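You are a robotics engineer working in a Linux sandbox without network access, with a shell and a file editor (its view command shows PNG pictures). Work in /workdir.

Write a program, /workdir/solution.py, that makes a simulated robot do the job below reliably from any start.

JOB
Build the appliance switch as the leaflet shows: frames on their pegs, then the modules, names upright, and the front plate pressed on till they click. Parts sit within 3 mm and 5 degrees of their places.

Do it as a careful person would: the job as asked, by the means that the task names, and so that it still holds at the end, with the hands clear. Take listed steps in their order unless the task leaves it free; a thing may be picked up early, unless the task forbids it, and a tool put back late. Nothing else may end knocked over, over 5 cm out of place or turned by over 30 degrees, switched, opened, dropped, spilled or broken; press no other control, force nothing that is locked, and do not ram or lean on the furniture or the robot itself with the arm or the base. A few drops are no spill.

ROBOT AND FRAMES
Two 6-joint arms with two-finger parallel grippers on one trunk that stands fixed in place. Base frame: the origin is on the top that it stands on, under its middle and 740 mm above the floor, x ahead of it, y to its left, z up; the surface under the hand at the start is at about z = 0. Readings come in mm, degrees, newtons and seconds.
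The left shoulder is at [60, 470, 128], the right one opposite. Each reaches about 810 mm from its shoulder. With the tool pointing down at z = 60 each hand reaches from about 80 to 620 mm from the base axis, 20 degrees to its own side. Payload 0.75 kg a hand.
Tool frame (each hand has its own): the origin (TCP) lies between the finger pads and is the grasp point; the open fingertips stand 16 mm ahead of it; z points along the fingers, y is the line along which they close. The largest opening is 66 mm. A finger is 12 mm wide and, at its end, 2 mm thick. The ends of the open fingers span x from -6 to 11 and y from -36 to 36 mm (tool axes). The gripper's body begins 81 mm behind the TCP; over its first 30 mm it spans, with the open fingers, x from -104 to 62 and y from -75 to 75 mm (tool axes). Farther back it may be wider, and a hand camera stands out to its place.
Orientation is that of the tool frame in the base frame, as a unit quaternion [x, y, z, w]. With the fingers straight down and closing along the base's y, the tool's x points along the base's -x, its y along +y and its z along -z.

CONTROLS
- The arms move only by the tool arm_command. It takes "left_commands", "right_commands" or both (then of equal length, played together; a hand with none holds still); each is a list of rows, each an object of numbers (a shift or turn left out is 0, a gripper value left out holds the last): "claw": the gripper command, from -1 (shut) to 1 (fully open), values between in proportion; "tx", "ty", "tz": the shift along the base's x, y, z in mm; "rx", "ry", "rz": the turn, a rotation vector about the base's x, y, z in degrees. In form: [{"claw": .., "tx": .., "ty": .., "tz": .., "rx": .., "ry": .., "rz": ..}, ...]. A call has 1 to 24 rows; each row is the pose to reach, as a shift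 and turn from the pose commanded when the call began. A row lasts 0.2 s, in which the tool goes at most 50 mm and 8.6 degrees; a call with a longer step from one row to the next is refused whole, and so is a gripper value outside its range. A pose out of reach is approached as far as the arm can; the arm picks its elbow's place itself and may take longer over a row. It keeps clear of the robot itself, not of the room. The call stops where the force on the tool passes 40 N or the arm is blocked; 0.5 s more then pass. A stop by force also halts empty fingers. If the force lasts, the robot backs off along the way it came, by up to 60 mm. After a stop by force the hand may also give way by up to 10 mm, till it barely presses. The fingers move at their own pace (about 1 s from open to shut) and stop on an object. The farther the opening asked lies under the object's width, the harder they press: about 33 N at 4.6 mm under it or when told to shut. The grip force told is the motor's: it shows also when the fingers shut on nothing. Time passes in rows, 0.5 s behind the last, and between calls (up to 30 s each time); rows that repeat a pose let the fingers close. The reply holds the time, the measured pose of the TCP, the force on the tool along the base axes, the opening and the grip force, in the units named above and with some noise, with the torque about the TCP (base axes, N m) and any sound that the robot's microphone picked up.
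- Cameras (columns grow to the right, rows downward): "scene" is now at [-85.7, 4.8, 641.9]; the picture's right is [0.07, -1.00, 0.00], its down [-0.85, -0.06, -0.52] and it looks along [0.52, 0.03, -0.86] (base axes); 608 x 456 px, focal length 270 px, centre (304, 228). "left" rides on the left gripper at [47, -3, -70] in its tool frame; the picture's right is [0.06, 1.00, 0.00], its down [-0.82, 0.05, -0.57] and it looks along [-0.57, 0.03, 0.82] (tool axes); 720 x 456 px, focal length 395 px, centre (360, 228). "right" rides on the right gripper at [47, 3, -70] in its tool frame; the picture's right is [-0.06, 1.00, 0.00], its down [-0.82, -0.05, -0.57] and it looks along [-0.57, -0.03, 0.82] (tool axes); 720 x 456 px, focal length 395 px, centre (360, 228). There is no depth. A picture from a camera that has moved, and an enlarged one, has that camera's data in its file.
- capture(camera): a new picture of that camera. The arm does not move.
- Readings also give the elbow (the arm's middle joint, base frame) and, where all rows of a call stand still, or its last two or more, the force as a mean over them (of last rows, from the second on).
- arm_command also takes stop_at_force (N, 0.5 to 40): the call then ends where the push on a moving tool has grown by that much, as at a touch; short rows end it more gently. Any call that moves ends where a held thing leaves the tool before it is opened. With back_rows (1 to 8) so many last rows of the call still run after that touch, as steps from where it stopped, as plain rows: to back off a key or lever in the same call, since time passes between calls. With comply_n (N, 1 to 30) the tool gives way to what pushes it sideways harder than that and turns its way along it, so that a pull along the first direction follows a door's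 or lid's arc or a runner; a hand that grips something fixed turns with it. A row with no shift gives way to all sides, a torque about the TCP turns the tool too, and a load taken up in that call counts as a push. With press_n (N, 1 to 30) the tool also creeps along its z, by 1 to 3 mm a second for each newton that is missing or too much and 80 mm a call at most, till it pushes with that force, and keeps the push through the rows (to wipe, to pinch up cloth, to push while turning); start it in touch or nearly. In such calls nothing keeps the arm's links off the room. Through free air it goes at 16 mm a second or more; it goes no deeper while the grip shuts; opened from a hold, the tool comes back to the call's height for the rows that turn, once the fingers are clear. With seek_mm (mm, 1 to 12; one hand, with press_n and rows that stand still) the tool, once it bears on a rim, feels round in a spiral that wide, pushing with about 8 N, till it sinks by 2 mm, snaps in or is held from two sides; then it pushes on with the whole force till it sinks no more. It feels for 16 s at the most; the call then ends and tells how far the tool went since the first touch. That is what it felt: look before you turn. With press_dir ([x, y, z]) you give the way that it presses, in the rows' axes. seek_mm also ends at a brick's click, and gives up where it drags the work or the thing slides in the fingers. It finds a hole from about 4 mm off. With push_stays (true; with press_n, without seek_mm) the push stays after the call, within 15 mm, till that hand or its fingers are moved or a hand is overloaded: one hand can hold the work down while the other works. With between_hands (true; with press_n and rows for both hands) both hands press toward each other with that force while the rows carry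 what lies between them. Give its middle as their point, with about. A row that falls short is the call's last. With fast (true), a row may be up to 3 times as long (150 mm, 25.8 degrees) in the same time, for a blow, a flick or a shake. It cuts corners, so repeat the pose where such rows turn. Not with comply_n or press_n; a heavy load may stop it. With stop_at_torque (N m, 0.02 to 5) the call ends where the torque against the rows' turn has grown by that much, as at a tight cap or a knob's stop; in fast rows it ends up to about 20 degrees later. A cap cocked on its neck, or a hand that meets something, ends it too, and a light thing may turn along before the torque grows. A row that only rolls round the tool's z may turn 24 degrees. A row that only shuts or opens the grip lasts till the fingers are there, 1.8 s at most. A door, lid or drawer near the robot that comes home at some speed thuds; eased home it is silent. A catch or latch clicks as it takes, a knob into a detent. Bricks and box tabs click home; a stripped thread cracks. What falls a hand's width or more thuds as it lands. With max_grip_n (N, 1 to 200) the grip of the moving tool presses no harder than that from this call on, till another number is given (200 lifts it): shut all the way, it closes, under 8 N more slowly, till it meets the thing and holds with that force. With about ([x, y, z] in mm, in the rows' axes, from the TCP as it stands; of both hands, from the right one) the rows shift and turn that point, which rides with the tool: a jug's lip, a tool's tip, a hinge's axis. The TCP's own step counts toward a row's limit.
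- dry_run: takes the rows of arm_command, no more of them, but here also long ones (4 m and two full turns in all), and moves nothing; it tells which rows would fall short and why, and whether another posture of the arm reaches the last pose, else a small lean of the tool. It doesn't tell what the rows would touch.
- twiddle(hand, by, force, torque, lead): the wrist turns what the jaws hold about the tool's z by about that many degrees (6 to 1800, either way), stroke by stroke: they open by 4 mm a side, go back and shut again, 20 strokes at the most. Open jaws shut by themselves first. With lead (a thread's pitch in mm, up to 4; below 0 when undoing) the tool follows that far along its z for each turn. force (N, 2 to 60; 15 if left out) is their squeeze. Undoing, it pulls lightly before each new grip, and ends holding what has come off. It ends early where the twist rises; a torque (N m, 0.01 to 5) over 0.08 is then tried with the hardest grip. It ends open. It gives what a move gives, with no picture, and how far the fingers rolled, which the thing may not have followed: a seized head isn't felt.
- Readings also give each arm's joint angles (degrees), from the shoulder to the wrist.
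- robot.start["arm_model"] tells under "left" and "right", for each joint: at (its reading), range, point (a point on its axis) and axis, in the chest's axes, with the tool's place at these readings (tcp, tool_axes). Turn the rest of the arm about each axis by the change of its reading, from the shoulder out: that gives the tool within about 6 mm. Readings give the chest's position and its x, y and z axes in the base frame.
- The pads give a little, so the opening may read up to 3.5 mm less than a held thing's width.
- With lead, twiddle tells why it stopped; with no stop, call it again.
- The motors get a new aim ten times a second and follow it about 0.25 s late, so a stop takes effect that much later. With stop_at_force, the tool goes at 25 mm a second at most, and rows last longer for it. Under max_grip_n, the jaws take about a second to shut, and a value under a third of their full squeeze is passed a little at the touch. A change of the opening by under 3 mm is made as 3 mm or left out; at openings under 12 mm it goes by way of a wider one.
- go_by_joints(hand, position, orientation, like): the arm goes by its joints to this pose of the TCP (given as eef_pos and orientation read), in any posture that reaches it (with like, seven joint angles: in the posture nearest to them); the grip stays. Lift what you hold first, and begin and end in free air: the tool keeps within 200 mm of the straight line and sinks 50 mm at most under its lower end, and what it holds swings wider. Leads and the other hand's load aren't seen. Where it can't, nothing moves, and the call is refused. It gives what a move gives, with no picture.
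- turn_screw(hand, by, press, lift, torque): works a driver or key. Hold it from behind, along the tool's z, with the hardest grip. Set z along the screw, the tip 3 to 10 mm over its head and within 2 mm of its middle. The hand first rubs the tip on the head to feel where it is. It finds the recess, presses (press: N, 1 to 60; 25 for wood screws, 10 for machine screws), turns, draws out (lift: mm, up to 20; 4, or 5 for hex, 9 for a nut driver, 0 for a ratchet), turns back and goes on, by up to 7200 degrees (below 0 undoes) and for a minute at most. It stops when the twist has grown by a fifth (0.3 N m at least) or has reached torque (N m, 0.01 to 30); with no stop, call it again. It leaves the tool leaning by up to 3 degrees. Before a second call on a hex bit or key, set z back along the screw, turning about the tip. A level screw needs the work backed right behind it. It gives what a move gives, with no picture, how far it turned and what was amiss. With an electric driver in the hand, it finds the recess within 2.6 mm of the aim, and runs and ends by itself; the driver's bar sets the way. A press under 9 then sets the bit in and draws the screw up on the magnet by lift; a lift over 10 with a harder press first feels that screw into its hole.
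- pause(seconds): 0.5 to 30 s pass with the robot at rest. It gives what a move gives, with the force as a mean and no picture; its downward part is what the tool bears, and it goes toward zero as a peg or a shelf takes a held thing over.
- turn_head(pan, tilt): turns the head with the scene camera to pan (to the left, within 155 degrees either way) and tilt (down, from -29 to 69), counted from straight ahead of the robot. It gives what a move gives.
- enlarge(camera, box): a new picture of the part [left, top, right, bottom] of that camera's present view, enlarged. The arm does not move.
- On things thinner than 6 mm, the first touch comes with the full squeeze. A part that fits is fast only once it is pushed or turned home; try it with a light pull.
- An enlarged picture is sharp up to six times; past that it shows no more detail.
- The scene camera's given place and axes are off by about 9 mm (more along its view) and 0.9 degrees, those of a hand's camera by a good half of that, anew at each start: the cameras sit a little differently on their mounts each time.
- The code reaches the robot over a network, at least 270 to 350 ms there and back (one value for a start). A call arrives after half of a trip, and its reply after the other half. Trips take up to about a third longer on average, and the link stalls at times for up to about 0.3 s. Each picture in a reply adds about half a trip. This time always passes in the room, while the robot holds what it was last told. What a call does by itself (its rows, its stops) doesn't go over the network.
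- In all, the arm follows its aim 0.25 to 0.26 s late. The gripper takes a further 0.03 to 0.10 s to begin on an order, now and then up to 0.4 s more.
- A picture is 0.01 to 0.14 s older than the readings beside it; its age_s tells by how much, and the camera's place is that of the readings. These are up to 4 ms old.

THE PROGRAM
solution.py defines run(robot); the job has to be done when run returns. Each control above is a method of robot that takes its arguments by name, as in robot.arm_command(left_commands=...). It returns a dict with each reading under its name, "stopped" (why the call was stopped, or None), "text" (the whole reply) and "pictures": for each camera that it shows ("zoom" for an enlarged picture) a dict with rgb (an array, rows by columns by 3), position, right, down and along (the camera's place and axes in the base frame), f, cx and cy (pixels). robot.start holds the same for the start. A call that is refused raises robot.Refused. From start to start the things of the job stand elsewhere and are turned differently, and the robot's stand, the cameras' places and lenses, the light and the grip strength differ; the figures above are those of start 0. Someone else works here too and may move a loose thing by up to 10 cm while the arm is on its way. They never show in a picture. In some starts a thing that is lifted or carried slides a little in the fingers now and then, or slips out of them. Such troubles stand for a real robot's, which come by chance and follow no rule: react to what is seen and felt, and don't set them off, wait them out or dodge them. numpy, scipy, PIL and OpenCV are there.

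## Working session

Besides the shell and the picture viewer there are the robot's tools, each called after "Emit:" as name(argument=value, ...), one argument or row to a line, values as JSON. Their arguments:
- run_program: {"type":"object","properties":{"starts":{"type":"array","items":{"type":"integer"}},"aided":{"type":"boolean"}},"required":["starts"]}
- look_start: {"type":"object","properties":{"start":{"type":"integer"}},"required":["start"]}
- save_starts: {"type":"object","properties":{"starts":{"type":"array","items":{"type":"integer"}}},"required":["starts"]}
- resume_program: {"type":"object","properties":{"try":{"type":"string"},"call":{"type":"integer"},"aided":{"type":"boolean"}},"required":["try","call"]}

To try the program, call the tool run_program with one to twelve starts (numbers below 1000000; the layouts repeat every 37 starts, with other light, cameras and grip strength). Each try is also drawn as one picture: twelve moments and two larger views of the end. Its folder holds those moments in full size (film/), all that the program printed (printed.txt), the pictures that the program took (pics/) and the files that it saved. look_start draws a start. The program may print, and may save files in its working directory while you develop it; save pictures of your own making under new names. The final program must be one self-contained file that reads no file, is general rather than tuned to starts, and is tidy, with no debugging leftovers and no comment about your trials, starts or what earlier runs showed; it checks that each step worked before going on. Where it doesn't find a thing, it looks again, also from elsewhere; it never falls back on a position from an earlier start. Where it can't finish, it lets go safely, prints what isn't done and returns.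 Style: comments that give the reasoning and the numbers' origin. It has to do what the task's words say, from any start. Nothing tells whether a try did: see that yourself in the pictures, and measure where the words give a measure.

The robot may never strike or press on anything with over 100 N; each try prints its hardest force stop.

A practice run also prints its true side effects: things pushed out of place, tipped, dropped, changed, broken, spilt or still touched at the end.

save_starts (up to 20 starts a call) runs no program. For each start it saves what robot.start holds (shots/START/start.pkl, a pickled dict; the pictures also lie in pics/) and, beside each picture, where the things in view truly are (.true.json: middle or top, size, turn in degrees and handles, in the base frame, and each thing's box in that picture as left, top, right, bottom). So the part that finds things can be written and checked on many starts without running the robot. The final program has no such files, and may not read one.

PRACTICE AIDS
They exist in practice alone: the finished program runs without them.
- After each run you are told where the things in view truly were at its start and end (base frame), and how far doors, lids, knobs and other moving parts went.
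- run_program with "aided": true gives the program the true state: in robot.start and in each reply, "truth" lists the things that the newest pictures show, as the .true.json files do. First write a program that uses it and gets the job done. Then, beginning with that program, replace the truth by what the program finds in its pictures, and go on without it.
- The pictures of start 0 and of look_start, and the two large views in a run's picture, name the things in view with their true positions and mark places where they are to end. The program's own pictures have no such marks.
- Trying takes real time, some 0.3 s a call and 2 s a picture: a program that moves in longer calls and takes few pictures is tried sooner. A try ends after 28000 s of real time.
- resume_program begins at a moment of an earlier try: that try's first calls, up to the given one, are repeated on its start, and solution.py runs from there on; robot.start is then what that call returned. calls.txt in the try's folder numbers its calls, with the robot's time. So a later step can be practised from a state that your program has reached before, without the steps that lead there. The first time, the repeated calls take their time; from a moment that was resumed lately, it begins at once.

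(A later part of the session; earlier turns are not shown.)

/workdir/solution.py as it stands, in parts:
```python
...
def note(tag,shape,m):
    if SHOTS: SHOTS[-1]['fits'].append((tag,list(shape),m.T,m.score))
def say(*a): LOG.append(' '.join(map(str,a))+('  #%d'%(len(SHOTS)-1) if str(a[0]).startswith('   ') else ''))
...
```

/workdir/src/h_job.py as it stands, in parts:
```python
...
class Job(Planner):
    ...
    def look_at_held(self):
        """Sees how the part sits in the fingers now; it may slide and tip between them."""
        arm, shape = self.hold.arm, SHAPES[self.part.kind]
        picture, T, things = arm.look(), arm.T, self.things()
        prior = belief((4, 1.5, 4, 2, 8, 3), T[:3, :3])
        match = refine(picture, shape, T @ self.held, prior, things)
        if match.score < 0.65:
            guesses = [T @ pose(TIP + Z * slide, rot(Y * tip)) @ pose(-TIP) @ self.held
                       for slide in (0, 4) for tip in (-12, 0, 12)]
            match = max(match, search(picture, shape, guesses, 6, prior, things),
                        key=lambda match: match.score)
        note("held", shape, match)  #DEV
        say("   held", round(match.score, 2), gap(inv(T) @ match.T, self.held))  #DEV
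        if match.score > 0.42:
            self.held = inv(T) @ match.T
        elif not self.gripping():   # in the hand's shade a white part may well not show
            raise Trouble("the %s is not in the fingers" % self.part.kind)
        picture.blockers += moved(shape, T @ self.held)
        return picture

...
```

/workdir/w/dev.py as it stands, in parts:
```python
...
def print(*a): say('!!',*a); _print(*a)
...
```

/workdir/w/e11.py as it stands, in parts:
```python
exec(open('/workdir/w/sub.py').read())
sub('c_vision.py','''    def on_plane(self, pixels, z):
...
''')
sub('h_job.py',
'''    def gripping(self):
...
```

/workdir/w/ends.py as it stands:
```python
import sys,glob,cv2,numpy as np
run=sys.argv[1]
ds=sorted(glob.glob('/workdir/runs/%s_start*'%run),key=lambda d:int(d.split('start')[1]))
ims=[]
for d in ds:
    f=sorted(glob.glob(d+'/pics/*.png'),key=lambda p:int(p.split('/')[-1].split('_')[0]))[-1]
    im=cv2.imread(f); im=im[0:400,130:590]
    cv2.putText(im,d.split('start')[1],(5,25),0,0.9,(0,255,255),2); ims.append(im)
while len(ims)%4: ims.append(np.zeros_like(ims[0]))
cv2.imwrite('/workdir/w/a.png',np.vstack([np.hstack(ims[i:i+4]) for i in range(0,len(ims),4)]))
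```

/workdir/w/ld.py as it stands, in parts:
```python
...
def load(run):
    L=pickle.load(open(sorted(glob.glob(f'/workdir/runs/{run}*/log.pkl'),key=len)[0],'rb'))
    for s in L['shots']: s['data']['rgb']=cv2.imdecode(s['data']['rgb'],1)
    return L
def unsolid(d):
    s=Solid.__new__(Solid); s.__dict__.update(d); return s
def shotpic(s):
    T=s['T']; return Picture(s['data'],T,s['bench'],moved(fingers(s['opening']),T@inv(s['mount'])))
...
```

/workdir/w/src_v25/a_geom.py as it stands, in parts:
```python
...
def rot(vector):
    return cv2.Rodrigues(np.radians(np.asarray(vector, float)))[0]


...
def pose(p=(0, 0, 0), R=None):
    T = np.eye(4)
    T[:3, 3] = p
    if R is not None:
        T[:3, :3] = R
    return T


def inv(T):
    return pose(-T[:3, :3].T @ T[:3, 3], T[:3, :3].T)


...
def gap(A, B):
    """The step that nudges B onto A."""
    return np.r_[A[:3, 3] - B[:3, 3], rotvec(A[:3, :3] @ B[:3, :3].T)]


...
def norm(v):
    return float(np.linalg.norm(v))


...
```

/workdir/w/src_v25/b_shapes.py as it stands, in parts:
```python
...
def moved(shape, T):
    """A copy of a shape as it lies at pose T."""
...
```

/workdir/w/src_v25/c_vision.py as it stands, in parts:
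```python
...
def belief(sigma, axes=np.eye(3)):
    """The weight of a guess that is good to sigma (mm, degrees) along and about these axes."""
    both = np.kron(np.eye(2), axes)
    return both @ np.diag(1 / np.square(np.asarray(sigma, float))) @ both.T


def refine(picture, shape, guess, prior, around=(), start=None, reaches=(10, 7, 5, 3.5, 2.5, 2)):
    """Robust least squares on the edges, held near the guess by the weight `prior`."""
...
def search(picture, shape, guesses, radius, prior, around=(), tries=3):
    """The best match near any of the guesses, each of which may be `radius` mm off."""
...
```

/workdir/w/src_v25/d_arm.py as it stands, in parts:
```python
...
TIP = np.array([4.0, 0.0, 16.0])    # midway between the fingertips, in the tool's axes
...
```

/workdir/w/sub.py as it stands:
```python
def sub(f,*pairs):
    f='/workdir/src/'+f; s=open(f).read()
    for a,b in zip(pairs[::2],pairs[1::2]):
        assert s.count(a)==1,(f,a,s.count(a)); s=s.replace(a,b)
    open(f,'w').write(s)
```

View /workdir/w/a.png

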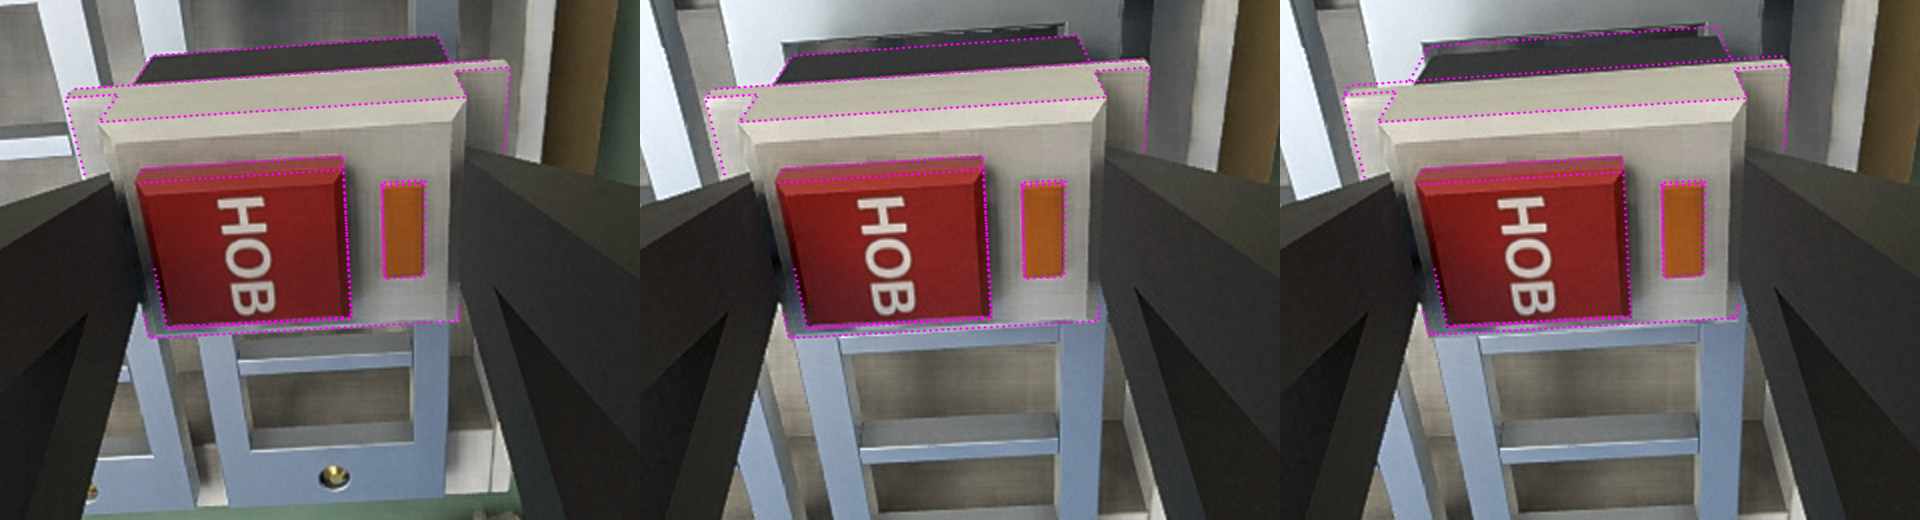

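```bash
cd /workdir; cat > w/t64.py <<'EOF'
import os; os.environ['OMP_NUM_THREADS']=os.environ['OPENBLAS_NUM_THREADS']='1'
exec(open('/workdir/w/ld.py').read())
from multiprocessing import Pool
def one(run):
    L=load(run); out=[]; n=0; last=None
    for i,s in enumerate(L['shots']):
        f={t:([unsolid(d) for d in sh],P,sc) for t,sh,P,sc in s['fits']}
        if 'held' not in f: last=None; continue
        T=s['T']@inv(s['mount']); shape,P,sc=f['held']; prev,last=last,(inv(T)@P if sc>.42 else last)
        if prev is None or 'box' not in f: continue
        n+=1; pic=shotpic(s); things=moved(f['box'][0],f['box'][1]); prior=belief((4,1.5,4,2,8,3),T[:3,:3])
        old=refine(pic,shape,T@prev,prior,things); nar=refine(pic,shape,T@prev,prior,things,reaches=(3,2.5,2))
        gs=[T@pose(TIP+Z*slide,rot(Y*tip))@pose(-TIP)@prev for slide in (0,4) for tip in (-12,0,12)]
        key=lambda m:m.score
        new=max(old,nar,key=key)
        if old.score<.65: old=max(old,search(pic,shape,gs,6,prior,things),key=key)
        if new.score<.65: new=max(new,search(pic,shape,gs,6,prior,things,6),key=key)
        if norm(gap(new.T,old.T))>1.2: out.append('%s #%d n%d old %.2f %s new %.2f %s'%(run,i,len(shape),old.score,gap(inv(T)@old.T,prev).round(1)[[0,2,4]],new.score,gap(inv(T)@new.T,prev).round(1)[[0,2,4]]))
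    return n,out
runs=[f.split('/')[-2] for f in sorted(glob.glob('/workdir/runs/0[2-4]*/log.pkl')) if f.split('/')[-2][:3] in('021','023','024','028','047')]
N=0
with Pool(2) as P:
    for n,out in P.imap(one,runs):
        N+=n
        for o in out: print(o,flush=True)
print(N)
EOF
time timeout 570 python3 w/t64.py
```

```text
021_start68 #53 n5 old 0.54 [0.4 0.2 4.7] new 0.63 [0.  0.2 0.4]
023_start63 #121 n5 old 0.31 [-7.2  2.2 -8. ] new 0.41 [ -3.3   4.8 -15.7]
023_start63 #161 n5 old 0.57 [ 0.8 -1.4  2.5] new 0.67 [-0.1 -0.6  0.3]
024_start66 #123 n5 old 0.68 [0.7 0.1 2.7] new 0.78 [ 0.  -0.1 -0. ]
028_start47 #297 n5 old 0.70 [0.7 0.1 3. ] new 0.75 [-0.   0.1  0. ]
028_start53 #165 n9 old 0.60 [-1.8  0.  -0. ] new 0.60 [-0.  0. -0.]
047_start147 #49 n5 old 0.61 [ -4.3   0.2 -15.6] new 0.72 [-0.1  0.3  0.2]
624
real	1m25.715s
user	2m41.231s
sys	0m1.780s
```

```bash
cd /workdir; python3 - <<'EOF'
exec(open('/workdir/w/sub.py').read())
sub('h_job.py',
'''        match = refine(picture, shape, T @ self.held, prior, things)
        if match.score < 0.65:
            guesses = [T @ pose(TIP + Z * slide, rot(Y * tip)) @ pose(-TIP) @ self.held
                       for slide in (0, 4) for tip in (-12, 0, 12)]
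            match = max(match, search(picture, shape, guesses, 6, prior, things),
                        key=lambda match: match.score)
''','''        # Edges behind the part can lure a fit away, so one that looks only close by competes.
        fits = [refine(picture, shape, T @ self.held, prior, things),
                refine(picture, shape, T @ self.held, prior, things, reaches=(3, 2.5, 2))]
        if max(fit.score for fit in fits) < 0.65:
            guesses = [T @ pose(TIP + Z * slide, rot(Y * tip)) @ pose(-TIP) @ self.held
                       for slide in (0, 4) for tip in (-12, 0, 12)]
            fits.append(search(picture, shape, guesses, 6, prior, things, 6))
        match = max(fits, key=lambda fit: fit.score)
''')
EOF
python3 w/final.py; python3 w/lint.py; awk 'length>100' solution.py; cp solution.py w/final_v26.py; rm -rf w/src_v26; cp -r src w/src_v26; diff w/final_v25.py solution.py | grep '^>' | cut -c3-; grep -c "DEV\|say(\|note(" solution.py
```

```text
once: ['__len__', '_slot', 'run']
undefined: set()
unused in propose {'score'}
unused in withdraw {'_slot'}
attrs never read: set()
        self.parking = pose((230, -430 * self.side, 230), attitude(0))
        self.rescues = 0        # how often trouble has left it in the fingers
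        def rolled(P, like):
            have, want = (joints_for(arm.side, Q, True)[5] for Q in (P, like))
            return P @ pose(R=rot(Z * arm.side * (want - have)))

        # The last height is for an end so far out that the arm doesn't reach high over it.
        low, high = sorted((A[2, 3], T[2, 3]))
        heights = [high + rise for rise in (0, 25, 55, 100, 160)] + [low + 45]
        overs = [[raised(P, height, pull) for P in (A, T)]
                 for height in heights for pull in (0, 70, 150)]
        # A roll of the wrist sweeps the hand round a wide circle. Where that has no room on the
        # way, it is done over either end or at the parking place, at a price of 4 mm of room.
        ways = [(0, [T])] + [(0, [a, b, T]) for a, b in overs]
        ways += [(4, [a, rolled(spot, a), rolled(spot, b), b, T])
                 for a, b in overs for spot in (a, b, arm.parking)]
        for price, way in ways:
            if least <= price:
            best, least = min((best, least), (way, price + lack(way)), key=lambda pair: pair[1])
        if arm.off(arm.parking) > 20:
            self.travel(arm, arm.parking, within=10)
NEAR = pose((0, 0, -16))    # here the fingertips are still clear of it
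        # Edges behind the part can lure a fit away, so one that looks only close by competes.
        fits = [refine(picture, shape, T @ self.held, prior, things),
                refine(picture, shape, T @ self.held, prior, things, reaches=(3, 2.5, 2))]
        if max(fit.score for fit in fits) < 0.65:
            fits.append(search(picture, shape, guesses, 6, prior, things, 6))
        match = max(fits, key=lambda fit: fit.score)
        arm.move(T @ NEAR, 1.5, 15, tries=3)
        # A last look, so that the fingers don't come down on a part that was moved meanwhile.
        arm.move(T @ NEAR, 1.5, 15, tries=3)
        last = search(arm.look(), shape, [part.T], 5, belief((3, 3, 3, 2, 2, 2)), things)
        if last.score < 0.3:
            arm.move(T @ BACK, 8, tries=1)
            return False
        arm, part = self.hold.arm, self.part
        arm.open_to(0)
        part.rescues += 1
        # It goes to a good place, else back where it was, else straight down on what is below.
        if self.gripping() and part.rescues <= 3:
            plan = part.rescues < 3 and self.plan_shifting(part, slot, self.hold)
            self.set_down(plan[2] if plan else part.T)
            return
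        if self.gripping():
            lowest = load_balls(moved(self.load, arm.T))[:, 2].min()
            lower(arm, shifted(arm.T, -Z * lowest), -12)
        self.loose, self.dropped = [], True
        self.let_go()
0
```

Emit:
run_program(
  starts=[148,149,150,151,152,153,154,155,156,157,158,159],
)

```text
start 148: the program ran to its end; ended at 1118 s after 587 calls; force stops 0; side effects: none; picture: runs/048_start148/film.png
truly, at the start (base frame, mm): grid frame middle [153.0, 73.0, 4.0], turned -92.0 degrees; grid frame middle [376.0, 179.0, 12.0], turned -93.0 degrees; red switch module middle [445.0, -231.0, 20.0], turned -48.0 degrees; fuse module middle [153.0, -220.0, 18.0], turned -103.0 degrees; black switch module middle [352.0, -193.0, 20.0], turned -92.0 degrees; fuse module middle [311.0, -260.0, 18.0], turned -48.0 degrees; blue switch module middle [454.0, -378.0, 20.0], turned -98.0 degrees; fuse module middle [297.0, -326.0, 18.0], turned -82.0 degrees; green switch module middle [453.0, -288.0, 20.0], turned -80.0 degrees; fuse module middle [261.0, -399.0, 18.0], turned -78.0 degrees; brass front plate middle [281.0, 399.0, 8.0], turned 30.0 degrees; grid switch leaflet middle [587.0, 53.0, 133.0], turned -79.0 degrees
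truly, at the end (base frame, mm): red switch module middle [319.0, -22.0, 52.0], turned -90.0 degrees; fuse module middle [259.0, -47.0, 51.0], turned -90.0 degrees; black switch module middle [319.0, -47.0, 52.0], turned -90.0 degrees; fuse module middle [259.0, -22.0, 51.0], turned -90.0 degrees; blue switch module middle [319.0, -72.0, 52.0], turned -90.0 degrees; fuse module middle [259.0, -72.0, 51.0], turned -90.0 degrees; green switch module middle [319.0, -98.0, 52.0], turned -90.0 degrees; fuse module middle [259.0, -97.0, 51.0], turned -90.0 degrees; brass front plate middle [290.0, -60.0, 54.0], turned 90.0 degrees; valve actuator middle [265.0, 825.0, 26.0], turned -90.0 degrees
The switch is built.

start 149: the program ran to its end; ended at 1171 s after 614 calls; force stops 0; side effects: none; picture: runs/048_start149/film.png
truly, at the start (base frame, mm): grid frame middle [136.0, 190.0, 4.0], turned -91.0 degrees; grid frame middle [429.0, 266.0, 4.0], turned -82.0 degrees; red switch module middle [400.0, -241.0, 20.0], turned -88.0 degrees; fuse module middle [114.0, -25.0, 12.0], turned 117.0 degrees; black switch module middle [323.0, -117.0, 12.0], turned -78.0 degrees; fuse module middle [166.0, -121.0, 18.0], turned -110.0 degrees; blue switch module middle [331.0, -318.0, 12.0], turned -36.0 degrees; fuse module middle [213.0, -248.0, 18.0], turned -83.0 degrees; green switch module middle [409.0, -100.0, 20.0], turned -103.0 degrees; fuse module middle [175.0, -335.0, 12.0], turned -151.0 degrees; brass front plate middle [331.0, 490.0, 8.0], turned -83.0 degrees; grid switch leaflet middle [551.0, -31.0, 133.0], turned -92.0 degrees
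truly, at the end (base frame, mm): red switch module middle [320.0, 77.0, 52.0], turned -90.0 degrees; fuse module middle [260.0, 52.0, 51.0], turned 90.0 degrees; black switch module middle [320.0, 52.0, 52.0], turned -90.0 degrees; fuse module middle [259.0, 77.0, 51.0], turned -90.0 degrees; blue switch module middle [320.0, 27.0, 52.0], turned -90.0 degrees; fuse module middle [260.0, 27.0, 51.0], turned -90.0 degrees; green switch module middle [321.0, 2.0, 52.0], turned -90.0 degrees; fuse module middle [259.0, 2.0, 51.0], turned 90.0 degrees; brass front plate middle [290.0, 40.0, 54.0], turned -90.0 degrees
The switch is built.

start 150: the program ran to its end; ended at 1073 s after 564 calls; force stops 0; side effects: none; picture: runs/048_start150/film.png
truly, at the start (base frame, mm): grid frame middle [143.0, 152.0, 4.0], turned -115.0 degrees; grid frame middle [279.0, 266.0, 12.0], turned -88.0 degrees; red switch module middle [350.0, -229.0, 20.0], turned -78.0 degrees; fuse module middle [279.0, -99.0, 12.0], turned 99.0 degrees; black switch module middle [362.0, -115.0, 12.0], turned -106.0 degrees; fuse module middle [189.0, -154.0, 12.0], turned -133.0 degrees; blue switch module middle [382.0, -345.0, 20.0], turned -90.0 degrees; fuse module middle [202.0, -235.0, 18.0], turned -121.0 degrees; green switch module middle [362.0, -174.0, 20.0], turned -92.0 degrees; fuse module middle [148.0, -310.0, 18.0], turned -108.0 degrees; brass front plate middle [426.0, 473.0, 8.0], turned 31.0 degrees; grid switch leaflet middle [529.0, 12.0, 133.0], turned -86.0 degrees
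truly, at the end (base frame, mm): red switch module middle [319.0, 77.0, 52.0], turned -90.0 degrees; fuse module middle [260.0, 52.0, 50.0], turned 89.0 degrees; black switch module middle [319.0, 52.0, 52.0], turned -90.0 degrees; fuse module middle [260.0, 3.0, 51.0], turned 90.0 degrees; blue switch module middle [319.0, 27.0, 52.0], turned -90.0 degrees; fuse module middle [261.0, 77.0, 51.0], turned -90.0 degrees; green switch module middle [319.0, 3.0, 52.0], turned -90.0 degrees; fuse module middle [260.0, 27.0, 50.0], turned -90.0 degrees; brass front plate middle [290.0, 40.0, 54.0], turned 90.0 degrees
The switch is built.

start 151: the program ran to its end; ended at 1298 s after 667 calls; force stops 0; side effects: none; picture: runs/048_start151/film.png
truly, at the start (base frame, mm): grid frame middle [152.0, 118.0, 4.0], turned -77.0 degrees; grid frame middle [451.0, 149.0, 4.0], turned -72.0 degrees; red switch module middle [373.0, -346.0, 12.0], turned -106.0 degrees; fuse module middle [144.0, -83.0, 18.0], turned -105.0 degrees; black switch module middle [408.0, -229.0, 20.0], turned -89.0 degrees; blue switch module middle [353.0, -416.0, 12.0], turned 148.0 degrees; fuse module middle [389.0, -288.0, 18.0], turned -100.0 degrees; green switch module middle [333.0, -225.0, 20.0], turned -95.0 degrees; fuse module middle [178.0, -378.0, 12.0], turned -171.0 degrees; brass front plate middle [238.0, 377.0, 8.0], turned -121.0 degrees; grid switch leaflet middle [572.0, -197.0, 133.0], turned -83.0 degrees; insulating tape middle [640.0, -560.0, 10.0], turned -90.0 degrees
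truly, at the end (base frame, mm): red switch module middle [319.0, -22.0, 52.0], turned -90.0 degrees; fuse module middle [259.0, -22.0, 51.0], turned -90.0 degrees; black switch module middle [319.0, -47.0, 52.0], turned -90.0 degrees; fuse module middle [259.0, -73.0, 51.0], turned 90.0 degrees; blue switch module middle [319.0, -73.0, 52.0], turned -90.0 degrees; fuse module middle [259.0, -47.0, 51.0], turned -90.0 degrees; green switch module middle [319.0, -98.0, 52.0], turned -90.0 degrees; fuse module middle [259.0, -98.0, 51.0], turned 90.0 degrees; brass front plate middle [290.0, -60.0, 54.0], turned -90.0 degrees; grid switch leaflet middle [572.0, -197.0, 133.0], turned -83.0 degrees; valve actuator middle [265.0, 825.0, 26.0], turned -90.0 degrees
near frame: the left arm stopped in row 7 (left hand): the held thing left the tool; the commanded pose is now the measured one
The switch is built.

start 152: the program ran to its end; ended at 1196 s after 638 calls; force stops 0; side effects: none; picture: runs/048_start152/film.png
truly, at the start (base frame, mm): grid frame middle [106.0, 280.0, 4.0], turned -89.0 degrees; grid frame middle [319.0, 282.0, 12.0], turned -91.0 degrees; red switch module middle [320.0, -204.0, 20.0], turned -74.0 degrees; fuse module middle [184.0, -65.0, 12.0], turned -156.0 degrees; black switch module middle [312.0, -44.0, 20.0], turned -102.0 degrees; fuse module middle [194.0, -129.0, 18.0], turned -62.0 degrees; blue switch module middle [405.0, -250.0, 20.0], turned -127.0 degrees; fuse module middle [106.0, -126.0, 18.0], turned -68.0 degrees; green switch module middle [333.0, -141.0, 20.0], turned -84.0 degrees; fuse module middle [152.0, -242.0, 18.0], turned -123.0 degrees; brass front plate middle [382.0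, 532.0, 8.0], turned -18.0 degrees; grid switch leaflet middle [496.0, 35.0, 133.0], turned -85.0 degrees
truly, at the end (base frame, mm): red switch module middle [269.0, 127.0, 52.0], turned -90.0 degrees; fuse module middle [210.0, 53.0, 51.0], turned 90.0 degrees; black switch module middle [269.0, 102.0, 52.0], turned -90.0 degrees; fuse module middle [209.0, 127.0, 51.0], turned -90.0 degrees; blue switch module middle [269.0, 77.0, 52.0], turned -90.0 degrees; fuse module middle [209.0, 102.0, 51.0], turned -90.0 degrees; green switch module middle [269.0, 52.0, 52.0], turned -90.0 degrees; fuse module middle [210.0, 77.0, 51.0], turned -90.0 degrees; brass front plate middle [240.0, 90.0, 54.0], turned -90.0 degrees; insulating tape middle [590.0, -410.0, 10.0], turned -90.0 degrees
near frame: the left arm stopped in row 5 (left hand): the held thing left the tool; the commanded pose is now the measured one
near frame: the left arm stopped in row 5 (left hand): the held thing left the tool; the commanded pose is now the measured one
The switch is built.

start 153: the program ran to its end; ended at 942 s after 525 calls; force stops 0; side effects: none; picture: runs/048_start153/film.png
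truly, at the start (base frame, mm): grid frame middle [211.0, 198.0, 12.0], turned -91.0 degrees; grid frame middle [295.0, 215.0, 12.0], turned -90.0 degrees; red switch module middle [274.0, -302.0, 20.0], turned -79.0 degrees; fuse module middle [186.0, -169.0, 18.0], turned -71.0 degrees; black switch module middle [297.0, -184.0, 20.0], turned -73.0 degrees; fuse module middle [89.0, -98.0, 18.0], turned -104.0 degrees; blue switch module middle [374.0, -349.0, 20.0], turned -57.0 degrees; fuse module middle [207.0, -264.0, 12.0], turned 77.0 degrees; green switch module middle [281.0, -232.0, 20.0], turned -90.0 degrees; fuse module middle [99.0, -305.0, 18.0], turned -54.0 degrees; brass front plate middle [307.0, 397.0, 8.0], turned 23.0 degrees; grid switch leaflet middle [467.0, -77.0, 133.0], turned -97.0 degrees; insulating tape middle [590.0, -510.0, 10.0], turned -90.0 degrees
truly, at the end (base frame, mm): red switch module middle [270.0, 28.0, 52.0], turned -90.0 degrees; fuse module middle [211.0, 27.0, 51.0], turned -90.0 degrees; black switch module middle [270.0, 3.0, 52.0], turned -90.0 degrees; fuse module middle [211.0, -23.0, 51.0], turned -90.0 degrees; blue switch module middle [269.0, -23.0, 52.0], turned -90.0 degrees; fuse module middle [211.0, -48.0, 51.0], turned 90.0 degrees; green switch module middle [270.0, -48.0, 52.0], turned -90.0 degrees; fuse module middle [211.0, 3.0, 51.0], turned -90.0 degrees; brass front plate middle [240.0, -10.0, 54.0], turned 90.0 degrees; insulating tape middle [590.0, -510.0, 10.0], turned -90.0 degrees; grid switch leaflet middle [467.0, -77.0, 133.0], turned -97.0 degrees
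The switch is built.

start 154: the program ran to its end; ended at 1122 s after 575 calls; force stops 0; side effects: none; picture: runs/048_start154/film.png
truly, at the start (base frame, mm): grid frame middle [94.0, 224.0, 4.0], turned -66.0 degrees; grid frame middle [297.0, 200.0, 12.0], turned -92.0 degrees; red switch module middle [374.0, -293.0, 20.0], turned -81.0 degrees; fuse module middle [95.0, -31.0, 18.0], turned -89.0 degrees; black switch module middle [316.0, -162.0, 12.0], turned -40.0 degrees; fuse module middle [221.0, -199.0, 18.0], turned -63.0 degrees; blue switch module middle [293.0, -403.0, 20.0], turned -51.0 degrees; green switch module middle [280.0, -271.0, 20.0], turned -71.0 degrees; fuse module middle [99.0, -239.0, 18.0], turned -108.0 degrees; brass front plate middle [261.0, 421.0, 8.0], turned -4.0 degrees; grid switch leaflet middle [513.0, 51.0, 133.0], turned -74.0 degrees
truly, at the end (base frame, mm): red switch module middle [270.0, 27.0, 52.0], turned -90.0 degrees; fuse module middle [210.0, 27.0, 51.0], turned -90.0 degrees; black switch module middle [271.0, 2.0, 52.0], turned -90.0 degrees; fuse module middle [211.0, -23.0, 51.0], turned -89.0 degrees; blue switch module middle [271.0, -23.0, 52.0], turned -90.0 degrees; fuse module middle [211.0, 2.0, 51.0], turned -90.0 degrees; green switch module middle [271.0, -48.0, 52.0], turned -90.0 degrees; fuse module middle [211.0, -48.0, 51.0], turned -90.0 degrees; brass front plate middle [240.0, -10.0, 54.0], turned -90.0 degrees; insulating tape middle [590.0, -510.0, 10.0], turned -90.0 degrees
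red switch: the red is no longer where it was
The switch is built.

start 155: the program ran to its end; ended at 966 s after 531 calls; force stops 0; side effects: none; picture: runs/048_start155/film.png
truly, at the start (base frame, mm): grid frame middle [124.0, 193.0, 4.0], turned -70.0 degrees; grid frame middle [364.0, 267.0, 12.0], turned -85.0 degrees; red switch module middle [358.0, -243.0, 20.0], turned -62.0 degrees; fuse module middle [198.0, -90.0, 18.0], turned -93.0 degrees; black switch module middle [368.0, -115.0, 20.0], turned -106.0 degrees; fuse module middle [255.0, -168.0, 12.0], turned -174.0 degrees; blue switch module middle [432.0, -233.0, 20.0], turned -83.0 degrees; fuse module middle [289.0, -232.0, 18.0], turned -75.0 degrees; green switch module middle [401.0, -185.0, 20.0], turned -102.0 degrees; fuse module middle [167.0, -296.0, 18.0], turned -75.0 degrees; brass front plate middle [351.0, 508.0, 8.0], turned -29.0 degrees; grid switch leaflet middle [557.0, 158.0, 133.0], turned -104.0 degrees
truly, at the end (base frame, mm): red switch module middle [320.0, 77.0, 52.0], turned -90.0 degrees; fuse module middle [260.0, 28.0, 51.0], turned -90.0 degrees; black switch module middle [320.0, 52.0, 52.0], turned -90.0 degrees; fuse module middle [261.0, 2.0, 51.0], turned 90.0 degrees; blue switch module middle [320.0, 27.0, 52.0], turned -90.0 degrees; fuse module middle [260.0, 77.0, 51.0], turned -90.0 degrees; green switch module middle [321.0, 2.0, 52.0], turned -90.0 degrees; fuse module middle [261.0, 52.0, 50.0], turned -90.0 degrees; brass front plate middle [290.0, 40.0, 54.0], turned -90.0 degrees; grid switch leaflet middle [557.0, 158.0, 133.0], turned -104.0 degrees
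front plate: the plate is no longer where it was
The switch is built.

start 156: the program ran to its end; ended at 1166 s after 595 calls; force stops 0; side effects: none; picture: runs/048_start156/film.png
truly, at the start (base frame, mm): grid frame middle [122.0, 182.0, 4.0], turned -65.0 degrees; grid frame middle [428.0, 282.0, 4.0], turned -71.0 degrees; red switch module middle [439.0, -179.0, 20.0], turned -104.0 degrees; fuse module middle [248.0, -115.0, 12.0], turned 67.0 degrees; black switch module middle [448.0, -111.0, 20.0], turned -121.0 degrees; fuse module middle [355.0, -154.0, 18.0], turned -111.0 degrees; blue switch module middle [434.0, -301.0, 12.0], turned -130.0 degrees; fuse module middle [239.0, -242.0, 18.0], turned -112.0 degrees; green switch module middle [350.0, -219.0, 20.0], turned -81.0 degrees; fuse module middle [362.0, -318.0, 18.0], turned -111.0 degrees; brass front plate middle [288.0, 482.0, 8.0], turned 150.0 degrees; grid switch leaflet middle [598.0, 118.0, 133.0], turned -92.0 degrees
truly, at the end (base frame, mm): red switch module middle [319.0, 77.0, 52.0], turned -90.0 degrees; fuse module middle [260.0, 77.0, 51.0], turned -90.0 degrees; black switch module middle [319.0, 52.0, 52.0], turned -90.0 degrees; fuse module middle [260.0, 52.0, 51.0], turned -90.0 degrees; blue switch module middle [320.0, 27.0, 52.0], turned -90.0 degrees; fuse module middle [260.0, 27.0, 51.0], turned -90.0 degrees; green switch module middle [320.0, 2.0, 52.0], turned -90.0 degrees; fuse module middle [261.0, 2.0, 50.0], turned -90.0 degrees; brass front plate middle [290.0, 40.0, 54.0], turned 90.0 degrees
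The switch is built.

start 157: the program ran to its end; ended at 1291 s after 657 calls; force stops 0; side effects: none; picture: runs/048_start157/film.png
truly, at the start (base frame, mm): grid frame middle [240.0, 251.0, 12.0], turned -94.0 degrees; grid frame middle [426.0, 283.0, 4.0], turned -129.0 degrees; red switch module middle [334.0, -254.0, 12.0], turned 38.0 degrees; fuse module middle [131.0, -88.0, 18.0], turned -52.0 degrees; black switch module middle [330.0, -111.0, 20.0], turned -86.0 degrees; fuse module middle [228.0, -192.0, 18.0], turned -93.0 degrees; blue switch module middle [409.0, -303.0, 20.0], turned -118.0 degrees; fuse module middle [130.0, -187.0, 18.0], turned -126.0 degrees; green switch module middle [357.0, -158.0, 20.0], turned -92.0 degrees; fuse module middle [229.0, -319.0, 18.0], turned -58.0 degrees; brass front plate middle [275.0, 460.0, 8.0], turned -12.0 degrees; grid switch leaflet middle [518.0, -24.0, 133.0], turned -97.0 degrees
truly, at the end (base frame, mm): red switch module middle [320.0, 77.0, 52.0], turned -90.0 degrees; fuse module middle [259.0, 77.0, 51.0], turned -90.0 degrees; black switch module middle [321.0, 52.0, 52.0], turned -90.0 degrees; fuse module middle [260.0, 52.0, 51.0], turned -90.0 degrees; blue switch module middle [320.0, 27.0, 52.0], turned -90.0 degrees; fuse module middle [260.0, 27.0, 51.0], turned -90.0 degrees; green switch module middle [321.0, 2.0, 52.0], turned -90.0 degrees; fuse module middle [259.0, 2.0, 51.0], turned -89.0 degrees; brass front plate middle [290.0, 40.0, 54.0], turned -90.0 degrees
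green switch: the fingers do not get round the part
The switch is built.

start 158: the program ran to its end; ended at 1015 s after 538 calls; force stops 0; side effects: none; picture: runs/048_start158/film.png
truly, at the start (base frame, mm): grid frame middle [165.0, 167.0, 4.0], turned -111.0 degrees; grid frame middle [318.0, 147.0, 12.0], turned -89.0 degrees; red switch module middle [348.0, -334.0, 20.0], turned -107.0 degrees; fuse module middle [194.0, -220.0, 18.0], turned -89.0 degrees; black switch module middle [359.0, -223.0, 20.0], turned -107.0 degrees; fuse module middle [187.0, -276.0, 18.0], turned -79.0 degrees; blue switch module middle [487.0, -389.0, 20.0], turned -61.0 degrees; fuse module middle [324.0, -285.0, 18.0], turned -99.0 degrees; green switch module middle [425.0, -262.0, 20.0], turned -124.0 degrees; fuse module middle [229.0, -358.0, 12.0], turned -89.0 degrees; brass front plate middle [234.0, 362.0, 8.0], turned -120.0 degrees; grid switch leaflet middle [531.0, 15.0, 133.0], turned -84.0 degrees
truly, at the end (base frame, mm): red switch module middle [321.0, -23.0, 52.0], turned -90.0 degrees; fuse module middle [260.0, -23.0, 51.0], turned -90.0 degrees; black switch module middle [320.0, -48.0, 52.0], turned -91.0 degrees; fuse module middle [259.0, -73.0, 51.0], turned -90.0 degrees; blue switch module middle [321.0, -73.0, 52.0], turned -90.0 degrees; fuse module middle [260.0, -48.0, 51.0], turned -89.0 degrees; green switch module middle [320.0, -98.0, 52.0], turned -90.0 degrees; fuse module middle [259.0, -98.0, 51.0], turned 90.0 degrees; brass front plate middle [290.0, -60.0, 54.0], turned -90.0 degrees; valve actuator middle [265.0, 825.0, 26.0], turned -90.0 degrees
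The switch is built.

start 159: the program ran to its end; ended at 1289 s after 677 calls; force stops 0; side effects: none; picture: runs/048_start159/film.png
truly, at the start (base frame, mm): grid frame middle [115.0, 208.0, 4.0], turned -68.0 degrees; grid frame middle [295.0, 215.0, 12.0], turned -90.0 degrees; red switch module middle [311.0, -307.0, 20.0], turned -82.0 degrees; fuse module middle [195.0, -168.0, 18.0], turned -63.0 degrees; black switch module middle [297.0, -160.0, 12.0], turned -66.0 degrees; fuse module middle [147.0, -229.0, 18.0], turned -83.0 degrees; blue switch module middle [293.0, -387.0, 20.0], turned -56.0 degrees; fuse module middle [233.0, -267.0, 12.0], turned 93.0 degrees; green switch module middle [304.0, -225.0, 20.0], turned -92.0 degrees; fuse module middle [126.0, -283.0, 18.0], turned -87.0 degrees; brass front plate middle [304.0, 401.0, 8.0], turned -56.0 degrees; grid switch leaflet middle [501.0, -123.0, 133.0], turned -105.0 degrees
truly, at the end (base frame, mm): red switch module middle [271.0, 27.0, 52.0], turned -90.0 degrees; fuse module middle [209.0, 27.0, 51.0], turned -90.0 degrees; black switch module middle [271.0, 2.0, 52.0], turned -90.0 degrees; fuse module middle [210.0, 2.0, 51.0], turned -90.0 degrees; blue switch module middle [270.0, -23.0, 52.0], turned -90.0 degrees; fuse module middle [210.0, -23.0, 51.0], turned -90.0 degrees; green switch module middle [270.0, -48.0, 52.0], turned -90.0 degrees; fuse module middle [210.0, -48.0, 51.0], turned -90.0 degrees; brass front plate middle [240.0, -10.0, 54.0], turned -90.0 degrees; insulating tape middle [590.0, -510.0, 10.0], turned -90.0 degrees; grid switch leaflet middle [501.0, -123.0, 133.0], turned -105.0 degrees
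black switch: the module is no longer where it was
The switch is built.
```

```bash
cd /workdir; cmp solution.py runs/048_start159/solution.py && cmp solution.py w/final_v26.py && echo same; grep -n "open(\|pickle\|truth\|DEV\|import " solution.py; python3 w/ends.py 048; for s in 151 152 157; do echo $s; ls runs/048_start$s/pics | grep png | tr '\n' ' ' | sed 's/.png//g; s/_left/L/g; s/_right/R/g'; echo; done
```

```text
same
9:import copy
10:import re
11:from collections import namedtuple
12:from itertools import islice
13:from math import acos, atan2, cos, hypot, sin
15:import cv2
16:import numpy as np
17:from scipy.optimize import least_squares
18:from scipy.spatial.transform import Rotation
151
000L 000R 000_scene 003L 006L 008L 011L 015R 018R 020R 025R 027R 030R 032R 037L 039L 042L 044L 047L 049L 052L 054L 060R 065R 073R 077R 081R 096R 102L 106L 114L 117L 129R 132R 134R 136R 142L 144L 146L 148L 151L 153L 155L 158L 160L 163R 166R 170R 174R 179R 181R 188R 192R 206R 212R 215R 218R 226R 231R 244R 246R 249R 257R 261R 265R 285R 289R 293R 301R 305R 310R 328R 332R 337R 339R 347R 351R 365R 366R 368R 375R 381R 385R 406R 410R 413R 420R 424R 429R 449R 453R 457R 465R 468R 472R 492R 495R 499R 506R 511R 514R 535R 539R 541R 548R 551R 554R 578R 581R 596R 601R 604R 611R 615R 628R 629R 632R 637R 639R 642R 662R 667L 670L 677L 683L 686L 697L 703R 721R 
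152
000L 000R 000_scene 004L 006L 009L 012L 015L 019R 021R 024R 027R 029R 032R 034R 039L 041L 044L 046L 049L 051L 054L 056L 059L 061L 070L 075L 079L 097L 101L 104L 120R 122R 125R 127R 133L 135L 137L 139L 142L 144L 146L 149L 151L 156L 166R 168R 170R 172R 177L 179L 181L 183L 185L 188L 190L 192L 195L 198L 204L 209L 212L 228L 233R 236R 242R 245R 249R 270R 277L 281L 288L 294L 298L 320L 327R 330R 337R 342R 347R 368R 371R 375R 384R 390R 394R 412R 418L 420L 428L 434L 436L 459L 465R 468R 475R 479R 483R 504R 508R 510R 517R 520R 523R 543R 546R 550R 557R 559R 573R 577R 587R 592R 604R 605R 608R 615R 619R 623R 645R 648L 651L 656L 660L 662L 673L 677L 693L 
157
000L 000R 000_scene 004L 006L 009L 012L 016R 019R 022R 026R 028R 031R 034R 038L 040L 043L 045L 048L 050L 053L 055L 058L 061L 070L 075L 078L 095L 099L 103L 114L 118L 122L 139L 144R 147R 155R 161R 177R 179R 187R 191R 206R 211L 216L 226L 233L 235L 256L 261R 266R 272R 276R 279R 301R 305R 308R 319R 325R 330R 349R 355L 373L 378R 381R 391R 394R 402R 405R 409R 431R 435L 455L 457L 460L 468L 472L 476L 499L 503L 521L 526R 528R 535R 539R 543R 565R 570R 573R 581R 588R 592R 612R 616R 618R 624R 628R 631R 656R 661L 666L 673L 677L 681L 692L 695L 714L 
```

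View /workdir/w/a.png

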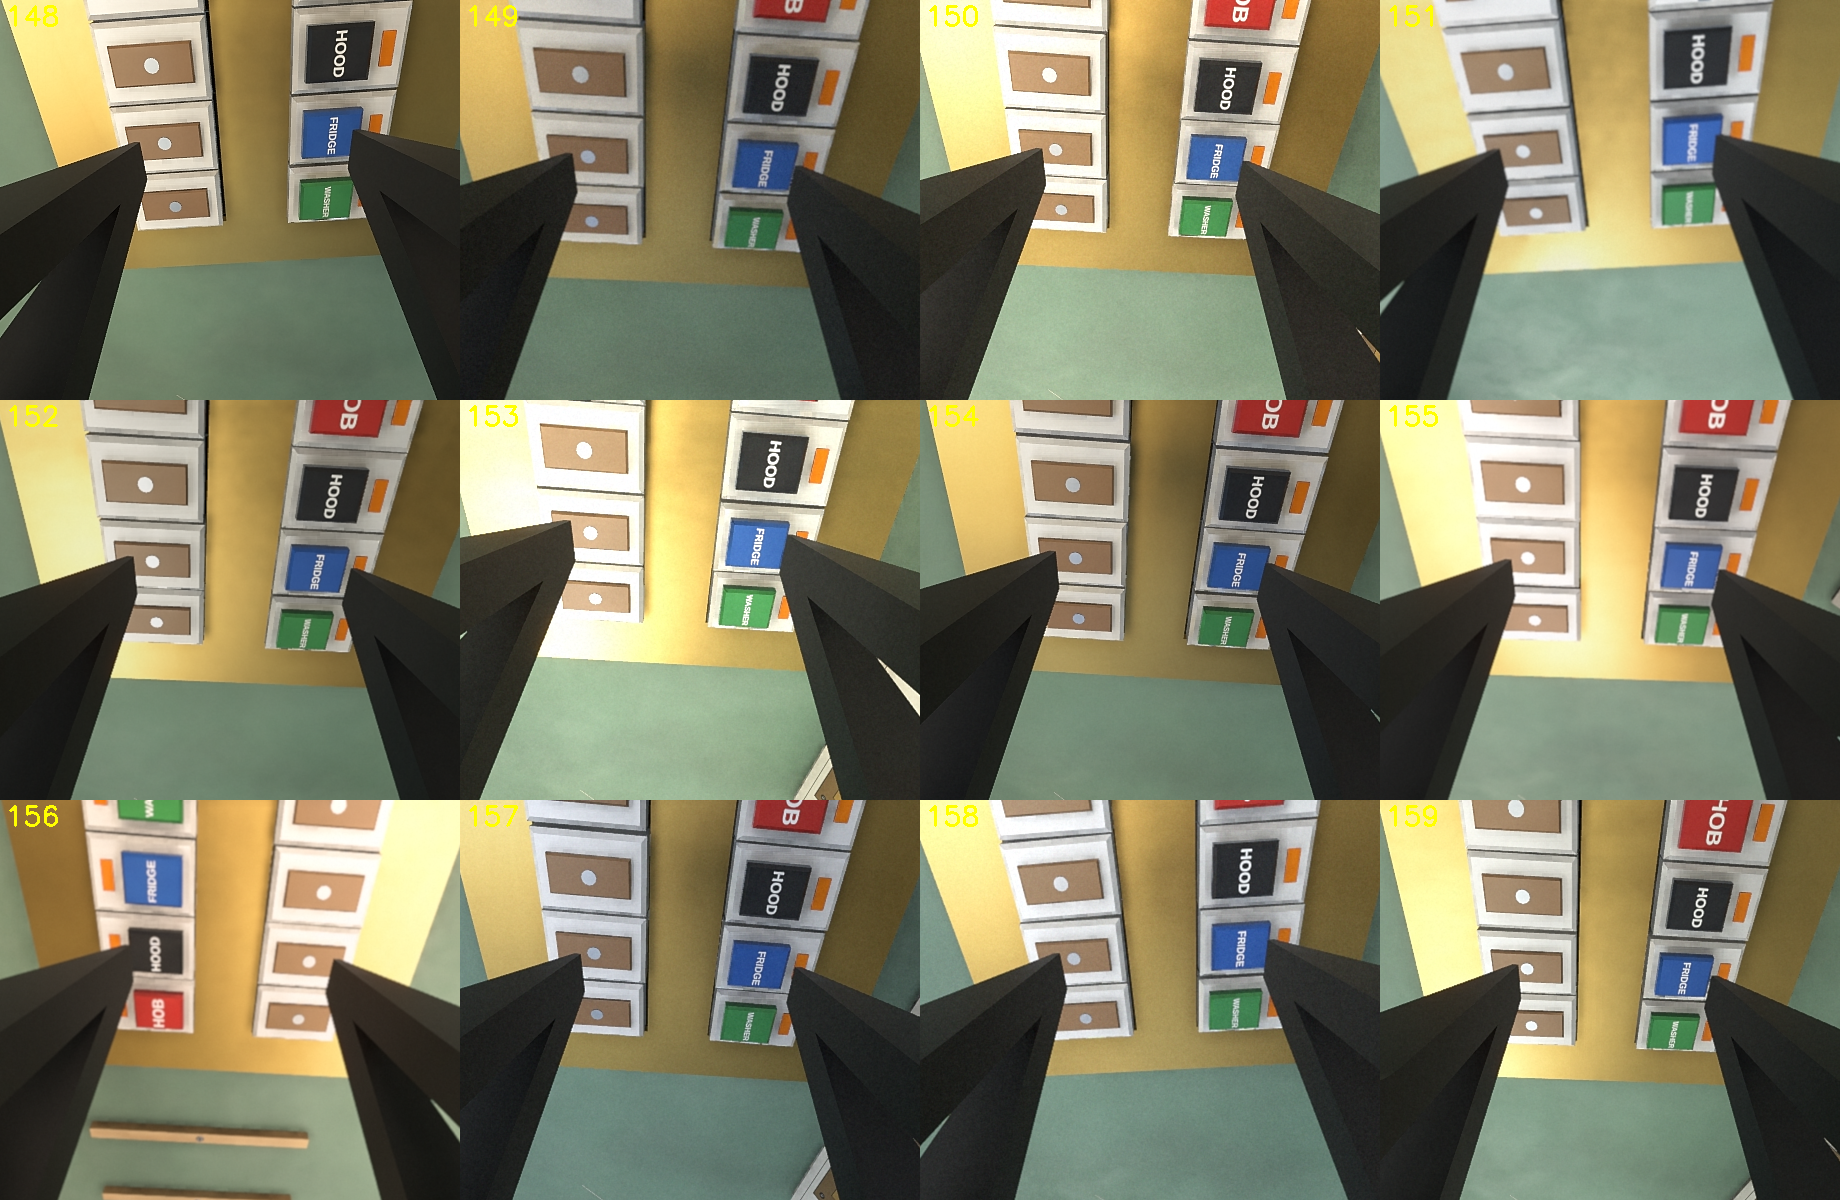

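```bash
cd /workdir; python3 - <<'EOF'
import glob,cv2,numpy as np
items=[(151,114),(151,146),(151,155),(151,181),(152,104),(152,146),(152,156),(152,192),(157,381),(157,391),(157,394),(157,402)]
ims=[]
for s,n in items:
    f=glob.glob('/workdir/runs/048_start%d/pics/%03d_*.png'%(s,n))[0]
    im=cv2.resize(cv2.imread(f),(480,304)); cv2.putText(im,'%d/%d'%(s,n),(5,25),0,0.8,(0,255,255),2); ims.append(im)
cv2.imwrite('/workdir/w/a.png',np.vstack([np.hstack(ims[i:i+4]) for i in range(0,12,4)]))
EOF
```

```text
(no output)
```

View /workdir/w/a.png

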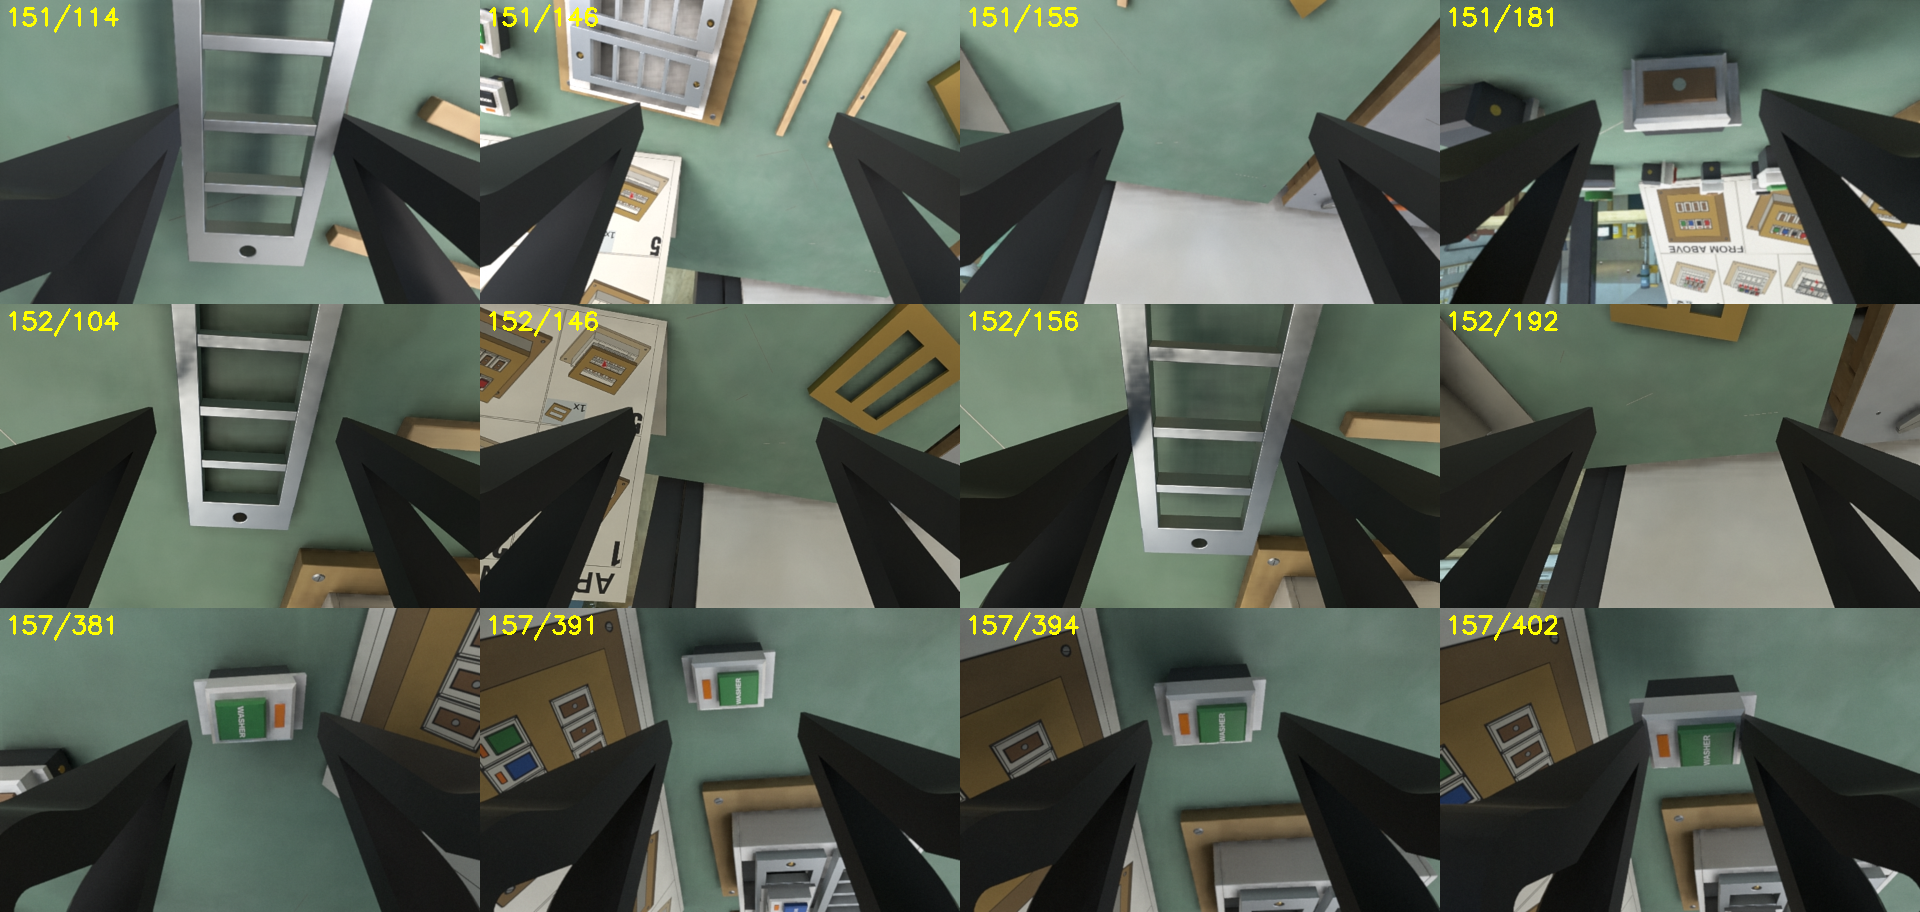

